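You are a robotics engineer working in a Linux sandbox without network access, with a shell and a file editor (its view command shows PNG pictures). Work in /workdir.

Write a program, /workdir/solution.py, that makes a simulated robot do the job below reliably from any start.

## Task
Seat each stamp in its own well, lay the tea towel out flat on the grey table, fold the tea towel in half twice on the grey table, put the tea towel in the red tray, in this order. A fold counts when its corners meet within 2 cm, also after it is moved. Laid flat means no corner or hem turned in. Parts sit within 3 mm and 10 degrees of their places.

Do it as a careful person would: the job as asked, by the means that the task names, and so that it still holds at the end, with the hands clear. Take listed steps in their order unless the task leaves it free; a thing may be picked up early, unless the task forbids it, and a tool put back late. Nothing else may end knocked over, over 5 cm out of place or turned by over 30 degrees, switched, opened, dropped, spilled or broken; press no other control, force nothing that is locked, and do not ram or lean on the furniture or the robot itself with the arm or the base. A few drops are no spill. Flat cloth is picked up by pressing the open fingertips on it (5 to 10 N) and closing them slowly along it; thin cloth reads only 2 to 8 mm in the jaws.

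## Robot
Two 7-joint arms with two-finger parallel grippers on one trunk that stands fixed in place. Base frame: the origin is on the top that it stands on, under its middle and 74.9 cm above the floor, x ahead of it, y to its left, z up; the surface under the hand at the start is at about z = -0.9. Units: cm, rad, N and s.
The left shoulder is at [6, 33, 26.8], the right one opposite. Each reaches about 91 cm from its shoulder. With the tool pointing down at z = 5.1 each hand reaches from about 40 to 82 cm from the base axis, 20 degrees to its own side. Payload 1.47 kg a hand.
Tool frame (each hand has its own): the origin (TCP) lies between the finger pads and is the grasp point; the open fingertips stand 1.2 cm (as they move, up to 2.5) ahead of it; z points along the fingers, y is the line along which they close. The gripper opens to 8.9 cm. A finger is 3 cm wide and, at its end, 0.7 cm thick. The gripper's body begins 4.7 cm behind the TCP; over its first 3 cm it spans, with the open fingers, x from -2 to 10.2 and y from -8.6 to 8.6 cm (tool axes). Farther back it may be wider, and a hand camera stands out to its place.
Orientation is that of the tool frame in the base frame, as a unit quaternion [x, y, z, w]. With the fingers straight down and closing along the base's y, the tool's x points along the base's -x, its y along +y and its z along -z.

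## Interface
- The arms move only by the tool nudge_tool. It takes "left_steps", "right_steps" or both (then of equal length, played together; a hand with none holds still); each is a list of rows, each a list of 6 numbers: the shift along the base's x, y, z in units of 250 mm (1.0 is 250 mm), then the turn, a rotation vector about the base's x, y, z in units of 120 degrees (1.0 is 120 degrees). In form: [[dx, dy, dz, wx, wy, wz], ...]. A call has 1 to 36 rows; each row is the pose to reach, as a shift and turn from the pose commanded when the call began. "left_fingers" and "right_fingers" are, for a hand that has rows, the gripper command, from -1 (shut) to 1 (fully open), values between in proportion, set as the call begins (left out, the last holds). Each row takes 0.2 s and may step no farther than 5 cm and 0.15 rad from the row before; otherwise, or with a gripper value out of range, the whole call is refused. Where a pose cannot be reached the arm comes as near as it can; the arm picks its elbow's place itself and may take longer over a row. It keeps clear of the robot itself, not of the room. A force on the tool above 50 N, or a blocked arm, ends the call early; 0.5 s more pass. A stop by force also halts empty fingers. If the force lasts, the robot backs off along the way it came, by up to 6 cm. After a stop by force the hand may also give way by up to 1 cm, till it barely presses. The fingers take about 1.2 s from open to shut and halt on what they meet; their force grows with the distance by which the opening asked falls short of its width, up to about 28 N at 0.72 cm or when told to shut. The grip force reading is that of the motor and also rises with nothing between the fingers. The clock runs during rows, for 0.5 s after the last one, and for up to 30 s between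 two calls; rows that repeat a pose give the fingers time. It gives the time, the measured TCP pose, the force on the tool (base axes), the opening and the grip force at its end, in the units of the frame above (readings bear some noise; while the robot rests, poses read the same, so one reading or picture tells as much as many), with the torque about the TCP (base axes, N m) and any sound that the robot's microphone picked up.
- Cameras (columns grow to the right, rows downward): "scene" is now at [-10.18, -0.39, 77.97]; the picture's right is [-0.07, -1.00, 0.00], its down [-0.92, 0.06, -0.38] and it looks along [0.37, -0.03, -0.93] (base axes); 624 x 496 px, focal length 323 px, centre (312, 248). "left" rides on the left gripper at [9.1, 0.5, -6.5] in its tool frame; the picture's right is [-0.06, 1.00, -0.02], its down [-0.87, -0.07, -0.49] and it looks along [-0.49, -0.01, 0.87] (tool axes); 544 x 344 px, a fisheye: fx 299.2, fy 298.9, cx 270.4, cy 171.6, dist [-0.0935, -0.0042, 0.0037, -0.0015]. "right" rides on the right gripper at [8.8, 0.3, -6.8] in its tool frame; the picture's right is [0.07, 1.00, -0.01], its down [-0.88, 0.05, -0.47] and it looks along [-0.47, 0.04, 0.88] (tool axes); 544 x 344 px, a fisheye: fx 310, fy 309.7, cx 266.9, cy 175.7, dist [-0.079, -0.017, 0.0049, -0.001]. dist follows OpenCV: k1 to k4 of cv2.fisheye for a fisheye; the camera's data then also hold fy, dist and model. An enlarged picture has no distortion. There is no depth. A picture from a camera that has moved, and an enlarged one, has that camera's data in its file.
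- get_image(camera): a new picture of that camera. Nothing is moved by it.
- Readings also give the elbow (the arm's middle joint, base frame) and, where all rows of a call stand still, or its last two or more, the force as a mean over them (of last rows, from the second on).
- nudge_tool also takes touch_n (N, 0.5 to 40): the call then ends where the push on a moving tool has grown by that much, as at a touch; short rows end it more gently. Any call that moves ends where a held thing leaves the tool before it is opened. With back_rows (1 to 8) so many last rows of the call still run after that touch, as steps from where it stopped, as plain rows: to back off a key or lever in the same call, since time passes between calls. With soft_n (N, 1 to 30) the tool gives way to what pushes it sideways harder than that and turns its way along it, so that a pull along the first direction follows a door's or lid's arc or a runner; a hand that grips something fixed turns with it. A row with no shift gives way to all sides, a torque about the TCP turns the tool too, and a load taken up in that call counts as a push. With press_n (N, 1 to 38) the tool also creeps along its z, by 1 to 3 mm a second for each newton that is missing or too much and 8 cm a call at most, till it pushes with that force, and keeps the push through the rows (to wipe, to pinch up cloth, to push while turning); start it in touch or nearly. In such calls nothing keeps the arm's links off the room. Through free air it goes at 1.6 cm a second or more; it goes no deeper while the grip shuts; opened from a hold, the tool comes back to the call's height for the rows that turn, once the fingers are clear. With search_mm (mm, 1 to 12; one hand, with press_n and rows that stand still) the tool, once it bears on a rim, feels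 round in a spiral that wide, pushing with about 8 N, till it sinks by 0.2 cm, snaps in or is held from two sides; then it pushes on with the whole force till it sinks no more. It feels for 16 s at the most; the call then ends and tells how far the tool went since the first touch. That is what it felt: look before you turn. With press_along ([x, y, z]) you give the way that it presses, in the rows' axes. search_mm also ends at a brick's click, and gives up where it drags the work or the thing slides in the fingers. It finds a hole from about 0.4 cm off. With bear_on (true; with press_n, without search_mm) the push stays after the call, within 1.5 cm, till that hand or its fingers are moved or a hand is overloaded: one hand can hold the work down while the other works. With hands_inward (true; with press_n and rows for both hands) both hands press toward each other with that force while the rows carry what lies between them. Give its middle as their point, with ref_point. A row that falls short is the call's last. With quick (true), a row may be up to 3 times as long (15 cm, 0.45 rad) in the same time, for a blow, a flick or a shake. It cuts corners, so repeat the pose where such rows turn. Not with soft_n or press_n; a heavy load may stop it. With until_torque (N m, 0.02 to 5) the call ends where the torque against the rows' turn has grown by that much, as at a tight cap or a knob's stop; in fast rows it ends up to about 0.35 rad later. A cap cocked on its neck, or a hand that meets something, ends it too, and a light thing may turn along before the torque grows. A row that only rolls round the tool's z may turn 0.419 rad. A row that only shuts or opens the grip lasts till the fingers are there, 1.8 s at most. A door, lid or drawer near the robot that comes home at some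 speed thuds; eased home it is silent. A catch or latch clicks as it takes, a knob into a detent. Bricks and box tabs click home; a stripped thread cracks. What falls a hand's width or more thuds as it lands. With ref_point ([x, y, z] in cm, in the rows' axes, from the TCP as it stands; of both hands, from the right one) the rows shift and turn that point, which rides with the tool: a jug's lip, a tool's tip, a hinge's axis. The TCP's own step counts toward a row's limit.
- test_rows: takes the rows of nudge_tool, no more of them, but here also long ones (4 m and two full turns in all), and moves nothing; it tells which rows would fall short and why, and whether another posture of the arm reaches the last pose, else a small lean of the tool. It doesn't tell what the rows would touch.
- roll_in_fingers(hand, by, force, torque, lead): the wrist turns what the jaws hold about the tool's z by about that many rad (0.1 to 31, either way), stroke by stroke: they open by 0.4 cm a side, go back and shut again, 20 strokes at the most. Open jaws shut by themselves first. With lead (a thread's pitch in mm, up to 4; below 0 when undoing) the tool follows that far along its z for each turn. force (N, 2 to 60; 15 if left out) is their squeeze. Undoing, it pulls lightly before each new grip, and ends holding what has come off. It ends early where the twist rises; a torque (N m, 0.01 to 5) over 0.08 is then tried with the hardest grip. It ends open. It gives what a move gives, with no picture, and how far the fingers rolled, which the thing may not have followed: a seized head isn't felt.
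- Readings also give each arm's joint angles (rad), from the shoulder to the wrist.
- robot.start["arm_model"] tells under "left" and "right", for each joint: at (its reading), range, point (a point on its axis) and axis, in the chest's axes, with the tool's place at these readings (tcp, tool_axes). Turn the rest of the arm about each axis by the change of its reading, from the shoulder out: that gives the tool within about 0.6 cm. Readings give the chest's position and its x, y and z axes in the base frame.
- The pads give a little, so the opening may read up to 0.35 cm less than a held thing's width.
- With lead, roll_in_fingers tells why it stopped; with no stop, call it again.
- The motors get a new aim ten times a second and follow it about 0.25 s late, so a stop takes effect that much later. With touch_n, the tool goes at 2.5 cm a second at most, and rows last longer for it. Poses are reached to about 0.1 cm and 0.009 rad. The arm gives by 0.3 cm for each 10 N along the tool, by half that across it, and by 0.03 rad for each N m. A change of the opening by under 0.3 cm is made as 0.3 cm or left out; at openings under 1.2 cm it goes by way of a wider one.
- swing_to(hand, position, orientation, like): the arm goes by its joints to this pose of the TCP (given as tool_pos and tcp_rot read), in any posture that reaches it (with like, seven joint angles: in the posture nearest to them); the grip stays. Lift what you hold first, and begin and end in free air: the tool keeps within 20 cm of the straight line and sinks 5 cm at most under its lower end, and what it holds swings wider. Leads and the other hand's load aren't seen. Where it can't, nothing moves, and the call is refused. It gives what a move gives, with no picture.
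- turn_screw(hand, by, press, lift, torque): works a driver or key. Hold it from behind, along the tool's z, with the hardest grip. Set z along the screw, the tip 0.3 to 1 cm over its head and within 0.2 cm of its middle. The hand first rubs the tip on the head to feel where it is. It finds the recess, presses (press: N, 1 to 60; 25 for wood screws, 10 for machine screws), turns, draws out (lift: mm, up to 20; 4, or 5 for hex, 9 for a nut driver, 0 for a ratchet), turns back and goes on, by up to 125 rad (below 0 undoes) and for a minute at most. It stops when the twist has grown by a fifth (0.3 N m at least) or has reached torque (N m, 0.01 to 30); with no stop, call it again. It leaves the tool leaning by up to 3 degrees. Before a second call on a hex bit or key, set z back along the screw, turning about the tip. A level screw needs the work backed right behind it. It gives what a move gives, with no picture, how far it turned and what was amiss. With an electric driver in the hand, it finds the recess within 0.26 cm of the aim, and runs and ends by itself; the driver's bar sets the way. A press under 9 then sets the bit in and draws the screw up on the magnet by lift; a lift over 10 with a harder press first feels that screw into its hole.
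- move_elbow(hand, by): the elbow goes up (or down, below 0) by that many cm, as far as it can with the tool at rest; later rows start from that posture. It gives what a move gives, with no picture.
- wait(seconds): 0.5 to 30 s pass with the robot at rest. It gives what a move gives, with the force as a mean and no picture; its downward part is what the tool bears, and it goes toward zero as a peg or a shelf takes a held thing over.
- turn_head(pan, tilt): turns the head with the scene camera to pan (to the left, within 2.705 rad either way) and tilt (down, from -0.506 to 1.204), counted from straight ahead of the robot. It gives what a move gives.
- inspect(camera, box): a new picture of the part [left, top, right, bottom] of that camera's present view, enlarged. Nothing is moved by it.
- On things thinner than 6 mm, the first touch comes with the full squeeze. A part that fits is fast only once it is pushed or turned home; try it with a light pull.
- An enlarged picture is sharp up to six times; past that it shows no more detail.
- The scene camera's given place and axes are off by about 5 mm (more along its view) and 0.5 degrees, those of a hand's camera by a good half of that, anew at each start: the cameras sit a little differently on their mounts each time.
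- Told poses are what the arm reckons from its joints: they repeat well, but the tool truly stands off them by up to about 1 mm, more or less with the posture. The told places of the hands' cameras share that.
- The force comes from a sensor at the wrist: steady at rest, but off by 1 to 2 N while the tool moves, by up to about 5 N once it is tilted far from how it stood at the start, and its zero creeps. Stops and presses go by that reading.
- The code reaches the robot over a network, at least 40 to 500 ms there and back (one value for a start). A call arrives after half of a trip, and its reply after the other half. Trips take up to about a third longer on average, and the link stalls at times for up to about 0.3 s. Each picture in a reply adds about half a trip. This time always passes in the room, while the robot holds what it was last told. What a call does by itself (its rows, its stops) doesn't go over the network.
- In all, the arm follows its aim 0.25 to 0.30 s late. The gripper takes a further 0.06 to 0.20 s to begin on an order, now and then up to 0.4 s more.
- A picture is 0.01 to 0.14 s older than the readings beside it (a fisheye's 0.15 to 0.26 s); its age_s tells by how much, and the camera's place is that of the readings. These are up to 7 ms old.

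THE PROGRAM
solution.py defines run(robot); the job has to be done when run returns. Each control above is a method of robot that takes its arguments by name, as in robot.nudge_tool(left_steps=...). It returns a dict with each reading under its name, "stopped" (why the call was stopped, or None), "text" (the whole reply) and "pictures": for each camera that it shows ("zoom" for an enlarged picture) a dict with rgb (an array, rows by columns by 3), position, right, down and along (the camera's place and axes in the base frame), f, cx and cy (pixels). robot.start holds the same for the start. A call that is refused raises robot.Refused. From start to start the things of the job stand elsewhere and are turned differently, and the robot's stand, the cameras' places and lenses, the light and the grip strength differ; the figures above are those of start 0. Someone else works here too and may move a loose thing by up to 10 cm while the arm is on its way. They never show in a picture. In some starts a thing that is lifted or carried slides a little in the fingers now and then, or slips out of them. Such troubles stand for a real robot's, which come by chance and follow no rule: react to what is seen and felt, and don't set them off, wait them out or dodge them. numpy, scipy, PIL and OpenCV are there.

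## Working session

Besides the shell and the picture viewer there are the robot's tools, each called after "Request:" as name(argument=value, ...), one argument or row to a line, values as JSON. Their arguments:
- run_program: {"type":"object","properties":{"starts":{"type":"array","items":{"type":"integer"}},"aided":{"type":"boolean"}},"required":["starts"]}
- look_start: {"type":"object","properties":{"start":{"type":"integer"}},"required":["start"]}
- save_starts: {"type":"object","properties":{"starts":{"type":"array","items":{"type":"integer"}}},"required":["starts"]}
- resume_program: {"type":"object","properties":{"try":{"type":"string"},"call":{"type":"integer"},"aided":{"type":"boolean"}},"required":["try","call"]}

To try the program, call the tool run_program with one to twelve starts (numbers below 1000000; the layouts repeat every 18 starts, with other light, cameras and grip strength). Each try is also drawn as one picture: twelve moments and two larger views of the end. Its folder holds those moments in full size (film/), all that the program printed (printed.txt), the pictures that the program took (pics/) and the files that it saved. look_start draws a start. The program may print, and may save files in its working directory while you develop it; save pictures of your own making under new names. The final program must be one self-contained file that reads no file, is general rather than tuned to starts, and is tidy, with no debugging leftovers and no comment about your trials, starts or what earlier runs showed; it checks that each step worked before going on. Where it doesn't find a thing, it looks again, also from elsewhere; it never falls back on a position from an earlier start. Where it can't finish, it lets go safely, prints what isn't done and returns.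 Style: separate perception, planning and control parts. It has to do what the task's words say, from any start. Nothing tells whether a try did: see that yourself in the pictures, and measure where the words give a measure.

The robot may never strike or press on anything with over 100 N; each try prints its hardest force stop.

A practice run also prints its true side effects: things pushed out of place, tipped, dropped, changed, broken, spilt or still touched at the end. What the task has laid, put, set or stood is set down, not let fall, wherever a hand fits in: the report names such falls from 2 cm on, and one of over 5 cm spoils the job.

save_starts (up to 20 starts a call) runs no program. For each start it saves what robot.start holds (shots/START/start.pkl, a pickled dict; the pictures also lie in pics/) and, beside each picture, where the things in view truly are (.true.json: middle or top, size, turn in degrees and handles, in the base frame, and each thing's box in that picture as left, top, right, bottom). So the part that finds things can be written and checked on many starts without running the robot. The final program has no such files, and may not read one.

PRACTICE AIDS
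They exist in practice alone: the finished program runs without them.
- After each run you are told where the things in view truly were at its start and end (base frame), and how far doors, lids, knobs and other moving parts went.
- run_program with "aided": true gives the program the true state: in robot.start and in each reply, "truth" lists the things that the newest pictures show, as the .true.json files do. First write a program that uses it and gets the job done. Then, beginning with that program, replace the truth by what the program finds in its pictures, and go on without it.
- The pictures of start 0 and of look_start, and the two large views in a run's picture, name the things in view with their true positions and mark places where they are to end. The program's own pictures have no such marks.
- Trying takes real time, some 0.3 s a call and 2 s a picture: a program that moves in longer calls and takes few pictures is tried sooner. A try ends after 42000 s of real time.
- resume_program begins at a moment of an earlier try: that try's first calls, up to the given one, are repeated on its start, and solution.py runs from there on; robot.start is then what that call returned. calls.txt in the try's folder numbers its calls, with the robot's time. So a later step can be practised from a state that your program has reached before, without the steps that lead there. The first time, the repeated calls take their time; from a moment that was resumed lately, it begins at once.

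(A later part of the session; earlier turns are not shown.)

View /workdir/out/m.png

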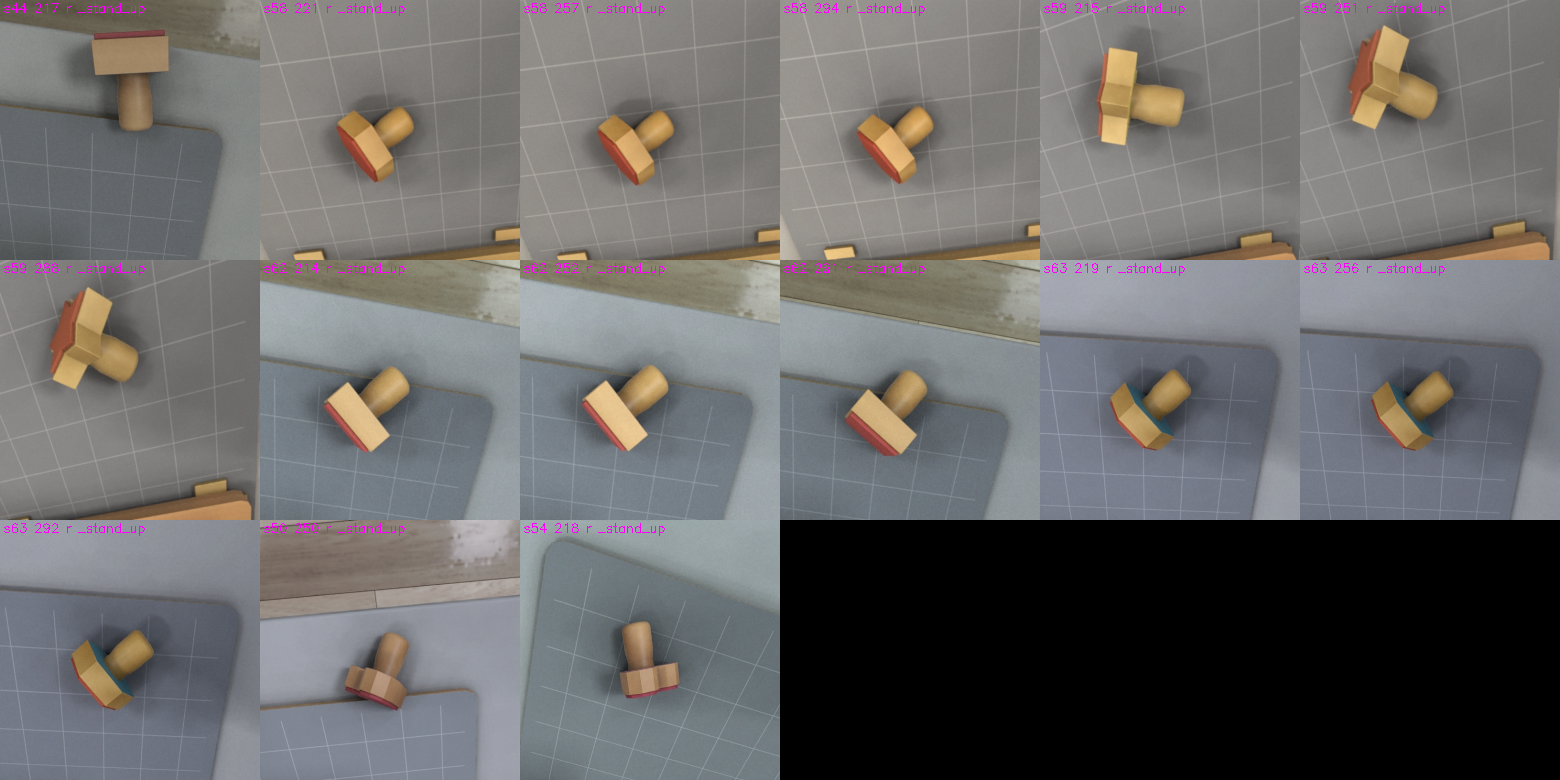

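```bash
cd /workdir; wc -l src/*.py; cat src/h_job.py
```

```text
   329 src/a_base.py
   260 src/b_see.py
   260 src/c_stamps.py
   182 src/d_towel.py
    77 src/f_plan.py
   128 src/g_plan.py
   259 src/h_job.py
   524 src/i_towel.py
    49 src/z_run.py
  2068 total
# ======================================================================================
# The job: getting to know the workplace
# ======================================================================================

TOUCH_GIVE = 0.1      # how far the arm gives at a light touch


class Bench:
    """The robot at its table, and what it has found out about both."""

    def __init__(self, robot):
        self.arms = Arms(robot)
        self.cameras = Cameras(self.arms)
        self.table = None     # its outline
        self.board = None     # the outline of the board under the stamp holder
        self.z = 0.0          # the table's height

    def over(self, p, height):
        return at(p, self.z + height)

    def park(self, hands=HANDS, aside=30):
        self.arms.move({hand: Pose(self.over((46, aside * SIDE[hand]), 24), 0.6 * SIDE[hand]) for hand in hands})

    def overview(self, camera="scene"):
        return self.cameras.plan(camera, self.over((38, 0), 0), np.array([34, 70]), 0.25)

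    def get_to_know(self):
        self.park()
        plan = self.overview()
        bare = bare_table(plan)
        if plan.area(bare) < 1000:
            raise Setback("the table is not in sight")
        self.table = find_table(plan)
        self.arms.wall = self.table.edge(-1)
        holder = find_holder(plan, (self.table.depth(plan.xy) > 9) & (plan.xy[..., 1] < 10))
        if holder:
            self.board = board_under(holder)
            bare &= self.board.depth(plan.xy) < 0
        spot = free_spot(plan, bare & (plan.xy[..., 0] > 18) & (norm(plan.xy - SHOULDER["right"]) > 22), (28, -14))
        for hand in HANDS:
            own = self.overview(hand)
            where = plan.grown(bare, -3) & own.seen & (own.light > 0.7 * np.median(own.light[bare & own.seen]))
            self.cameras.greys[hand] = tuple(np.median(chroma(own.rgb[where]), 1))
        self._feel_table("right", spot)

    def _feel_table(self, hand, spot):
        arms = self.arms
        arms.move({hand: [Pose(self.over(spot, height), azimuth(hand, spot)) for height in (14, TIP + 1.5)]}, opening=0)
        if not arms.shift([hand], -4 * UP, step=0.2, touch_n=3):
            raise Setback("the table was not felt")
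        self.z = (arms.position(hand) + TIP * arms.axes(hand)[:, 2])[2] + TOUCH_GIVE
        arms.go(hand, self.over(spot, 14), opening=FULL_OPENING)


# ======================================================================================
# The job: the stamps
# ======================================================================================

class Stamps:
    """Seats each stamp in its well, with the right hand."""

    HAND = "right"

    def __init__(self, bench):
        self.bench, self.arms, self.cameras = bench, bench.arms, bench.cameras
        self.holder = None    # its top face
        self.seated = {}      # the faces of the stamps that were seen to sit in their wells

    def run(self):
        if self.holder is None:
            self._measure_holder()
        tries, placed = dict.fromkeys(SHAPES, 0), {}
        while True:
            stamps, toppled, spare = self._survey({**placed, **self.seated})
            wells = self._inspect_holder(stamps)
            stamps.update(self.seated)
            waiting = [shape for shape in SHAPES if shape not in self.seated and tries[shape] < 7]
            if not waiting:
                break
            shape = min(waiting, key=lambda one: (one not in stamps, tries[one], *awkwardness(one, stamps, wells, self.holder)))
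            tries[shape], placed = tries[shape] + 1, {}
            with suppress(Setback):
                if shape in stamps:
                    knobs = knobs_around(shape, stamps) + ([toppled.knob] if toppled else [])
                    placed[shape] = self._place(shape, stamps[shape], wells.get(shape), spare, knobs, tries[shape])
                elif toppled:
                    self._stand_up(toppled.knob, spare)
            self._let_go()
        if len(self.seated) < len(SHAPES):
            raise Setback("not seated: " + ", ".join(shape.name for shape in SHAPES if shape not in self.seated))

    def _view(self, target, distance, slant, reach, cell, yaw=0.0, lean=(0.0, 0.0), opening=FULL_OPENING):
        self.arms.move({self.HAND: viewpoint(self.HAND, target, distance, slant, yaw, lean)}, opening=opening)
        return self.cameras.plan(self.HAND, target, reach, cell)

    def _wide_views(self):
        """Plans of the board and then of the table around it, with the cells that lie on the table."""
        targets = [(38, -35), (30, -35), (48, -15), (48, -52), (28, -12), (25, -52), (42, 8)]
        for target in ([self.bench.board.point(0.35, 0)] if self.bench.board else []) + targets:
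            plan = self._view(self.bench.over(target, 2), 36, 0.36, 23, 0.1)
            yield plan, self.bench.table.depth(plan.xy) > -1

    def _measure_holder(self):
        """See the wells from all sides; that tells where they are and how the camera sits."""
        for plan, on_table in self._wide_views():
            box = find_holder(plan, on_table)
            if not box:
                continue
            sightings = []
            for distance, yaw, lean in ((25, -1.7, (0, 0)), (22, 0, (0, 0.45)), (19, 0, (0, 0)), (32, 0, (-0.4, 0)),
                                        (22, 0, (0, -0.45)), (25, 1.7, (0, 0))):
                close = self._view(self.bench.over(box.centre, 2), distance, 0.35, 10.5, 0.04, yaw, lean)
                sightings.append((close.view, find_wells(close)))
            if sum(len(wells) > 1 for _, wells in sightings) < 4:
                continue
            error, places, misfit = calibrate(sightings)
            if misfit < 2:
                self.cameras.errors[self.HAND] = error
                self.holder = holder_face(places, sightings, error)
                self.bench.board = board_under(box)
                return
        raise Setback("the stamp holder was not found")

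    def _survey(self, stamps):
        """Where the holder and the other stamps are now, any toppled one, and a spare place to put one down."""
        looks, spare = [], None
        for plan, on_table in self._wide_views():
            if spare is None:
                box = find_holder(plan, on_table)
                if box:
                    self.holder = self.holder._replace(centre=at(box.centre, self.holder.centre[2]), yaw=box.yaw)
                    self.bench.board = board_under(box)
                grey = on_table & plan.seen & (np.abs(plan.yellow + 0.04) < 0.08) & (np.abs(plan.red) < 0.08)
                spare = free_spot(plan, plan.closed(grey, 0.3), self.bench.board.point(0.4, 0.3), 4.5)
            allowed = clear_of_towel(plan, on_table)
            stamps = find_stamps(plan, allowed, self.holder.scale, stamps)
            if len(stamps) == len(SHAPES):
                return stamps, None, spare
            looks.append((plan, allowed & self._beside_holder(plan)))
        found = (find_toppled(plan, clear_of_stamps(plan, allowed, stamps)) for plan, allowed in looks)
        return stamps, max(filter(None, found), key=lambda toppled: toppled.score, default=None), spare

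    def _beside_holder(self, plan):
        holder = Box(self.holder.centre[:2], HOLDER_SIZE * self.holder.scale, self.holder.yaw)
        return (self.bench.table.depth(plan.xy) > 0.5) & (holder.depth(plan.xy) < -1.0)

    def _inspect_holder(self, stamps):
        """Look at the holder until each well is seen empty or with its stamp seated. Gives the empty ones."""
        holder, wells, sightings = self.holder, {}, {shape: [] for shape in SHAPES}
        height = (BASE_HEIGHT - WELL_DEPTH) * holder.scale
        for yaw, lean in ((0, (0, 0)), (0, (0, 0.45)), (0, (0, -0.45)), (1.5, (0, 0))):
            plan = self._view(holder.centre, 22 + 2 * yaw, 0.3, 11, 0.04, yaw, lean)
            wells = {**find_wells(plan, holder), **wells}
            self.seated = {shape: face for shape, face in self.seated.items() if shape not in wells}
            for shape in stamps.keys() - wells.keys() - self.seated.keys():
                place = at(stamps[shape].centre, holder.centre[2] + height)
                sightings[shape] += filter(None, [sight_stamp(Plan(plan.view, place, 3.5, 0.03, plan.grey, False), shape)])
                face = locate_stamp(shape, sightings[shape], holder.scale)
                if face and sits_in_well(face, holder):
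                    self.seated[shape] = face
            if len(wells) + len(self.seated) == len(SHAPES):
                break
        return wells

    def _place(self, shape, stamp, well, spare, knobs, tries):
        """Seat the stamp; if it covers its well or does not go in, put it on the spare place. Gives where it went."""
        aside = (well or stamp)._replace(centre=at(spare, self.holder.centre[2]), lean=np.zeros(2))
        hold = self._pick(shape, stamp, well or aside)
        if not (well and self._seat(hold, well, knobs, tries)):
            self._carry(hold, aside, knobs)
        return self._held_face(hold)

    def _pick(self, shape, stamp, goal):
        """Look at the stamp from above and from the side, and take it by its knob."""
        arms, hand, scale = self.arms, self.HAND, self.holder.scale
        hold, stamp = plan_hold(hand, shape, stamp._replace(lean=np.zeros(2)), goal)
        above = sight_stamp(self._view(stamp.centre, 16, 0.2, 3.5, 0.02, hold.pose(stamp).yaw, opening=3.4), shape)
        if above is None:
            raise Setback("the stamp has gone")
        seen = fit_face(shape, [above], match_face(shape, above, scale, PLAY, 0.5), PLAY, height=0.5, lean=0.1)
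        hold, seen = plan_hold(hand, shape, seen._replace(lean=np.zeros(2)), goal)
        arms.move({hand: hold.pose(seen, 3.6)})
        stamp = locate_stamp(shape, [above, sight_stamp(self.cameras.plan(hand, seen.centre, 3.2, 0.02), shape)], scale)
        if stamp is None:
            raise Setback("the stamp has moved")
        if sits_in_well(stamp, self.holder):
            self.seated[shape] = stamp
            raise Setback("the stamp is already seated")
        hold, stamp = plan_hold(hand, shape, stamp, goal)
        arms.move({hand: hold.pose(stamp, 2.9)}, step=2, opening=2.9)
        if arms.move({hand: hold.pose(stamp)}, step=0.5, touch_n=5):
            if (self._held_face(hold).centre - stamp.centre) @ stamp.up > 0.8:
                raise Setback("the fingers met something")
        arms.stay([hand], 0)
        self._check_hold()
        return hold

    def _check_hold(self):
        if not 0.9 < self.arms.opening(self.HAND) < 2.2:
            raise Setback("the stamp is not in the fingers")

    def _held_face(self, hold):
        return hold.face(self.arms.position(self.HAND), self.arms.axes(self.HAND), self.holder.scale)

    def _carry(self, hold, goal, knobs):
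        """Take the stamp to just over the goal, as low as the other stamps allow."""
        start, rise = self._held_face(hold), BASE_HEIGHT * goal.scale + 1.3
        turn = low_detour(start.centre[:2], goal.centre[:2], knobs)
        z = max(goal.centre[2] + rise + (KNOB_HEIGHT * goal.scale if turn is None else 0), start.centre[2] + 1.2)
        way = [start._replace(centre=at(start.centre, z), lean=goal.lean), goal._replace(centre=at(goal.centre, z))]
        if turn is not None:
            way.insert(1, goal._replace(centre=at(turn, z)))
        self.arms.move({self.HAND: [hold.pose(start, 1.0)] + [hold.pose(face) for face in way] + [hold.pose(goal, rise)]},
                       step=1.8)
        self._check_hold()

    def _seat(self, hold, well, knobs, tries):
        """Lower the stamp into its well, feeling for it if it lands on the rim. Tells whether it went in."""
        def depth():
            return BASE_HEIGHT * well.scale - (self._held_face(hold).centre - well.centre) @ well.up

        self._carry(hold, well, knobs)
        self.arms.move({self.HAND: hold.pose(well, -0.3)}, step=0.25, touch_n=3)
        self.arms.stay([self.HAND], rows=4, press_n=4, press_along=[0, 0, -1])
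        touched = depth()
        if touched < 0.45 + 0.1 * tries:
            self.arms.stay([self.HAND], rows=2, press_n=6, search_mm=4, press_along=[0, 0, -1])
        return depth() > min(0.52, touched + 0.35)

    def _stand_up(self, knob, spare):
        """Take a toppled stamp by its knob, and tilt the hand until the stamp settles on its foot."""
        arms, hand, over = self.arms, self.HAND, self.bench.over
        plan = self._view(over(knob, 2), 18, 0.15, 6, 0.06, opening=3.0)
        toppled = find_toppled(plan, self._beside_holder(plan))
        if toppled is None:
            raise Setback("the stamp has gone")
        knob, ahead = toppled.knob, azimuth(hand, knob)
        yaw = ahead + np.clip(wrap(toppled.yaw - ahead), -2.95, 2.95)
        arms.move({hand: [Pose(over(knob, height), yaw) for height in (13, 7.5)]})
        arms.shift([hand], -5.5 * UP, step=0.4, touch_n=3)
        arms.shift([hand], 0.1 * UP)
        arms.stay([hand], 0)
        self._check_hold()
        behind, flat = spare - (0, 1.5), (0.0, 1.33)
        arms.move({hand: [Pose(over(knob, 5)), Pose(over(spare, 5), np.pi / 2), Pose(over(behind, 6.2), np.pi / 2, flat)]}, step=2)
        arms.shift([hand], -3.5 * UP, step=0.3, touch_n=2)
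        arms.stay([hand], 3.2, rows=4)
        arms.move({hand: [Pose(over(behind - (0, 4), 6), np.pi / 2, flat), Pose(over(behind, 14), 0.0)]}, step=3)

    def _let_go(self):
        """Set down what is still held, open and rise."""
        arms, hand = self.arms, self.HAND
        if hand in arms.gripping and arms.opening(hand) > 0.5 and arms.force(hand)[2] < 1.5:
            with suppress(Setback):
                arms.shift([hand], -7 * UP, step=0.3, touch_n=3)
        arms.stay([hand], 2.8)
        arms.shift([hand], 4 * UP, step=2)
```

```bash
cd /workdir; cat src/c_stamps.py
```

```text
# ======================================================================================
# Perception: stamps and wells
# ======================================================================================

class Shape:
    """The outline of a well of the usual size, about the axis of its stamp's knob."""

    def __init__(self, name, polygon, symmetry, colour):
        self.name, self.period, self.colour = name, 2 * np.pi / symmetry, np.array(colour)
        self.perimeter = norm(polygon - np.roll(polygon, 1, 0)).sum()
        self.area = abs(cross(polygon, np.roll(polygon, 1, 0)).sum()) / 2
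        inside = cv2.fillPoly(np.zeros((801, 801), np.uint8), [np.int32(polygon[:, ::-1] * 1600 + 6400)], 1, shift=4)
        field = ndi.distance_transform_edt(1 - inside) - ndi.distance_transform_edt(inside) + inside
        self._field = ndi.gaussian_filter(field / 100, 1.5)

    def distance(self, points):
        """How far the points lie outside the outline."""
        return ndi.map_coordinates(self._field, np.moveaxis(points * 100 + 400, -1, 0), order=1, mode="nearest")


def regular(radii):
    return direction(np.arange(len(radii)) * 2 * np.pi / len(radii)) * np.array(radii)[:, None]


HALF_HEART = np.array([[1.94, 0], [0.11, 1.65], [-0.71, 1.96], [-1.43, 1.66], [-1.77, 0.97], [-1.59, 0.37], [-1.24, 0]])
SHAPES = (
    Shape("round", regular([1.8] * 48), 48, (0.36, 0.8)),
    Shape("triangle", regular([2.32] * 3), 3, (0.15, -0.33)),
    Shape("star", regular([2.11, 1.17] * 5), 5, (0.66, 0.1)),
    Shape("heart", np.vstack([HALF_HEART, HALF_HEART[-2:0:-1] * (1, -1)]), 1, (0.07, 0.35)),
    Shape("hexagon", regular([2.024] * 6), 6, (-0.27, -0.48)),
    Shape("square", regular([2.213] * 4), 4, (-0.46, -0.24)),
)
WOOD = np.array([0.46, 0.22])
OTHER_COLOURS = [WOOD, (0.62, 0.36), (0.26, 0.2), (0.0, 0.0)]
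PLAY = 0.07           # a stamp's outline lies this far inside that of its well
BASE_HEIGHT = 1.25    # from a stamp's foot to its coloured face
KNOB_HEIGHT = 2.55    # from there to its top
WELL_DEPTH = 0.72
HOLDER_SIZE = np.array([11.7, 17.1])

Sighting = namedtuple("Sighting", "camera points")
Toppled = namedtuple("Toppled", "score knob yaw")


class Face(namedtuple("Face", "centre yaw lean scale support")):
    """Where a well's mouth or a stamp's coloured face is, and the share of its outline that was seen."""

    @property
    def axes(self):
        return tool_axes(self.yaw, self.lean) * (1, -1, -1)

    @property
    def up(self):
        return self.axes[:, 2]

    def meet(self, camera, points):
        """Where the lines of sight through the points meet the face's plane."""
        sight, up = points - camera, self.up
        return camera + sight * ((self.centre - camera) @ up / (sight @ up))[..., None]

    def misses(self, shape, sighting, play):
        own = (self.meet(*sighting) - self.centre) @ self.axes[:, :2]
        return (shape.distance(own / self.scale) + play) * self.scale


def match_face(shape, sighting, scale, play, reach):
    """A first guess at the level face whose outline passes through most of the points."""
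    points = sighting.points[::1 + len(sighting.points) // 90]
    middle = np.array(cv2.minEnclosingCircle(points[:, :2].astype(np.float32))[0])
    ticks = np.arange(-reach, reach + 0.01, 0.1)
    centres = middle + np.stack(np.meshgrid(ticks, ticks), -1).reshape(-1, 2)
    yaws = np.arange(0, shape.period, 0.09)
    misses = np.array([shape.distance(turned(points[:, :2] - centres[:, None], -yaw) / scale) + play for yaw in yaws])
    scores = (np.exp(-(misses / 0.1) ** 2) - 0.5 * (misses > 0.2)).sum(-1)
    i, j = np.unravel_index(scores.argmax(), scores.shape)
    return Face(at(centres[j], points[0, 2]), yaws[i], np.zeros(2), scale, 0.0)


def fit_face(shape, sightings, guess, play, height=0.001, lean=0.001, scale=0.001):
    """Refine a guess on outlines seen from one or more places; the last three are its uncertainties."""
    def face(v):
        return Face(guess.centre + v[:3], guess.yaw + v[3], guess.lean + v[4:6], guess.scale + v[6], 0.0)

    def misses(v):
        return np.concatenate([face(v).misses(shape, sighting, play) for sighting in sightings])

    def residuals(v, tolerance):
        m = misses(v)
        return np.r_[m / np.hypot(1, m / tolerance) / 0.06, v / (9, 9, height, 0.3, lean, lean, scale)]

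    values = np.zeros(7)
    for tolerance in (0.12, 0.04):
        values = least_squares(residuals, values, args=(tolerance,), method="lm", max_nfev=400, xtol=1e-5).x
    seen = (np.abs(misses(values)) < 0.035).sum() * 0.05 / len(sightings)
    return face(values)._replace(support=seen / shape.perimeter / guess.scale)


def find_holder(plan, allowed):
    """The outline of the wooden holder, or None."""
    warm = allowed & plan.seen & (plan.yellow > 0.15) & (plan.red > 0.09) & (plan.red < 0.37)
    wood = largest(plan.opened(plan.closed(warm, 0.3), 0.3))
    wood = largest(plan.opened(ndi.binary_fill_holes(plan.closed(wood, 1.6)), 3.5))
    return Box.around(plan.xy[wood]) if plan.area(wood) > 80 else None


def board_under(holder):
    """The board is nearly as grey as the table, but its cleats keep the holder at its near end."""
    return Box(holder.centre + 7.3 * direction(holder.yaw), np.array([33.0, 21.4]), holder.yaw)


def find_wells(plan, holder=None):
    """The empty wells that are in full view, by shape: in the holder's top if that is known, else level."""
    warm = plan.shown & (plan.yellow + plan.red > 0.2)
    top = ndi.maximum_filter(plan.blurred(plan.light * warm, 0.3), int(4.5 / plan.cell))
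    wood = plan.grown(warm & (plan.light > 0.6 * top), -0.1)
    level = plan.blurred(plan.light * wood, 0.5) / (plan.blurred(wood, 0.5) + 1e-9)
    dark = plan.shown & (warm | ~plan.seen) & ((plan.light < 0.74 * level) | ~plan.grown(wood, 0.5))
    wells = {}
    for part in plan.parts(plan.opened(dark, 0.06), 5, 15):
        sighting = Sighting(plan.view.position, at(plan.outline(part, 0.05), plan.z))
        fits = []
        for shape in SHAPES:
            scale = np.sqrt(plan.area(part) / shape.area)
            if 0.85 < scale < 1.15:
                guess = match_face(shape, sighting, scale, plan.cell / 2, 0.2)
                fits.append((np.abs(guess.misses(shape, sighting, plan.cell / 2)).mean(), shape, guess))
        if fits:
            _, shape, guess = min(fits, key=lambda fit: fit[0])
            if holder:
                guess = guess._replace(centre=holder.meet(sighting.camera, guess.centre), lean=holder.lean)
            well = fit_face(shape, [sighting], guess, plan.cell / 2, scale=0.1)
            if well.support > 0.7 and np.abs(well.misses(shape, sighting, plan.cell / 2)).mean() < 0.05:
                wells[shape] = well
    return wells


def colour_classes(plan):
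    """For each cell the index of the nearest colour: those of the stamps first, then wood and the rest."""
    colours = [shape.colour for shape in SHAPES] + OTHER_COLOURS
    nearest = np.argmin([np.hypot(plan.yellow - yellow, plan.red - red) for yellow, red in colours], 0)
    return np.where(plan.seen, nearest, -1)


def bare_wood(plan):
    return plan.opened(plan.seen & (plan.yellow > 0.22) & (plan.red > 0.05) & (plan.red < 0.42), 0.3)


def clear_of_towel(plan, allowed):
    """The towel's print has the stamps' colours, but cream around it."""
    cream = plan.opened(allowed & plan.seen & (plan.yellow > 0.05) & (plan.yellow < 0.22) & (np.abs(plan.red) < 0.08), 0.25)
    cloth = plan.opened(ndi.binary_fill_holes(plan.closed(cream, 3.0)), 1.5)
    return allowed & ~plan.grown(cloth, 1.5)


def clear_of_stamps(plan, allowed, stamps):
    return np.all([allowed] + [norm(plan.xy - face.centre[:2]) > 2.5 for face in stamps.values()], 0)


def find_stamps(plan, allowed, scale, known):
    """The known stamps, and those of the others that stand upright in a wide view."""
    classes, likely = colour_classes(plan), allowed & (plan.blurred(bare_wood(plan), 1.0) > 0.03)
    stamps = dict(known)
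    for shape in (shape for shape in SHAPES if shape not in known):
        strength = plan.opened(classes == SHAPES.index(shape), 0.15) * unlike_wood(plan, shape) ** 2
        strength = (plan.blurred(strength, 1.1) - plan.blurred(strength, 2.5)) * clear_of_stamps(plan, likely, stamps)
        for _ in range(6):
            if strength.max() < 0.0015 or shape in stamps:
                break
            place = plan.xy[np.unravel_index(strength.argmax(), strength.shape)]
            strength[norm(plan.xy - place) < 3] = 0
            sighting = sight_stamp(Plan(plan.view, at(place, plan.z), 3.5, 0.04, plan.grey, False), shape)
            if sighting:
                face = fit_face(shape, [sighting], match_face(shape, sighting, scale, PLAY, 0.8), PLAY, lean=0.1, scale=0.03)
                if face.support > 0.28 and np.mean(face.misses(shape, sighting, PLAY) > 0.4) < 0.3:
                    stamps[shape] = face
    return stamps


def find_toppled(plan, allowed):
    """A stamp on its side shows as a wooden T. Gives the place and the heading of its knob, or None."""
    ticks = np.arange(-int(3.8 / plan.cell), int(3.8 / plan.cell) + 1) * plan.cell
    around = np.stack(np.meshgrid(ticks, ticks, indexing="ij"), -1)
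    wood, yaws, scores = np.float32(allowed & bare_wood(plan)), np.arange(0, 2 * np.pi, 0.13), []
    for yaw in yaws:
        along, across = np.moveaxis(turned(around, -yaw), -1, 0)
        inside = (along > -2.7) & (along < 0.6) & (np.abs(across) < np.where(along < -1.4, 1.7, 0.8))
        scores.append(cv2.filter2D(wood, -1, (inside - 0.5) * (norm(around) < 3.8)) * plan.cell ** 2)
    best = np.unravel_index(np.argmax(scores), np.shape(scores))
    return Toppled(np.max(scores), plan.xy[best[1:]], yaws[best[0]]) if np.max(scores) > 1.7 else None


def unlike_wood(plan, shape):
    return (np.dstack([plan.yellow, plan.red]) - WOOD) @ unit(shape.colour - WOOD)


def sight_stamp(plan, shape):
    """The outline of what is seen of the stamp's coloured face, or None."""
    rough = plan.opened(colour_classes(plan) == SHAPES.index(shape), 0.08)
    if plan.area(rough) < 0.6:
        return None
    purity, colours = unlike_wood(plan, shape), plan.blurred(np.dstack([plan.yellow, plan.red]), 0.015)
    own = np.median(colours[rough & (purity >= np.sort(purity[rough])[-int(1.5 / plan.cell ** 2):][0])], 0)
    backdrop = np.percentile(colours[plan.seen], 65, axis=0)
    mask = plan.seen & ((colours - backdrop) @ unit(own - backdrop) > 0.4 * norm(own - backdrop))
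    mask &= np.any([norm(colours - gloss * own) < (0.09 + 0.11 * norm(own)) * gloss ** 2 for gloss in (1.0, 0.85, 0.72)], 0)
    parts = plan.parts(plan.opened(plan.closed(mask, 0.03), 0.05), 0.25)
    if not parts:
        return None
    return Sighting(plan.view.position, at(np.vstack([plan.outline(part, 0.05) for part in parts]), plan.z))


def locate_stamp(shape, sightings, scale):
    """The stamp's face, with its height and lean, from two or more sightings that agree; else None."""
    if len(sightings) < 2 or None in sightings:
        return None
    guesses = [match_face(shape, sighting, scale, PLAY, 0.6) for sighting in sightings]
    levels = [fit_face(shape, sightings, guess, PLAY, height=0.5, scale=0.01) for guess in guesses]
    level = max(levels, key=lambda fit: fit.support)
    starts = [level] + [level._replace(lean=0.2 * direction(way * np.pi / 2)) for way in range(4)]
    leant = [fit_face(shape, sightings, start, PLAY, height=0.5, lean=0.3, scale=0.01) for start in starts]
    face = max(leant, key=lambda fit: fit.support)
    if norm(face.lean) < 0.1 or face.support < 1.12 * level.support:
        face = level
    agreeing = sum(np.mean(np.abs(face.misses(shape, sighting, PLAY)) < 0.05) > 0.25 for sighting in sightings)
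    return face if agreeing > 1 else None


def sits_in_well(face, holder):
    """Within the holder's outline a stamp can be level and this low only in a well."""
    ahead, aside, height = (face.centre - holder.centre) @ holder.axes / holder.scale
    return abs(ahead) < 5 and abs(aside) < 8 and abs(height - BASE_HEIGHT + WELL_DEPTH + 0.1) < 0.35 and norm(face.lean) < 0.15


def calibrate(sightings):
    """From wells seen in several views of one camera: its error on its mount, and where the wells are."""
    shapes = [shape for shape in SHAPES if sum(shape in wells for _, wells in sightings) > 1]
    marks = [(view, shapes.index(shape), view.project(well.centre))
             for view, wells in sightings for shape, well in wells.items() if shape in shapes]

    def residuals(v):
        places = v[6:].reshape(-1, 3)
        misses = [(view.corrected(v[:6]).project(places[i]) - pixel) / view.focal / 0.0015 for view, i, pixel in marks]
        return np.r_[np.ravel(misses), v[:3] / 0.25, v[3:6] / 0.005]

    start = [np.mean([wells[shape].centre for _, wells in sightings if shape in wells], 0) for shape in shapes]
    fit = least_squares(residuals, np.r_[np.zeros(6), np.ravel(start)])
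    return fit.x[:6], dict(zip(shapes, fit.x[6:].reshape(-1, 3))), np.sqrt(np.mean(fit.fun ** 2))


def holder_face(places, sightings, error):
    """The holder's top, through the mouths of its wells."""
    points = np.array(list(places.values()))
    spread = points - points.mean(0)
    slope = np.linalg.solve(spread[:, :2].T @ spread[:, :2] + np.eye(2), spread[:, :2].T @ spread[:, 2])
    scales = [well.scale * (view.corrected(error).position - places[shape])[2] / (view.position - well.centre)[2]
              for view, wells in sightings for shape, well in wells.items() if shape in places]
    return Face(points.mean(0), 0.0, slope, np.median(scales), 1.0)
```

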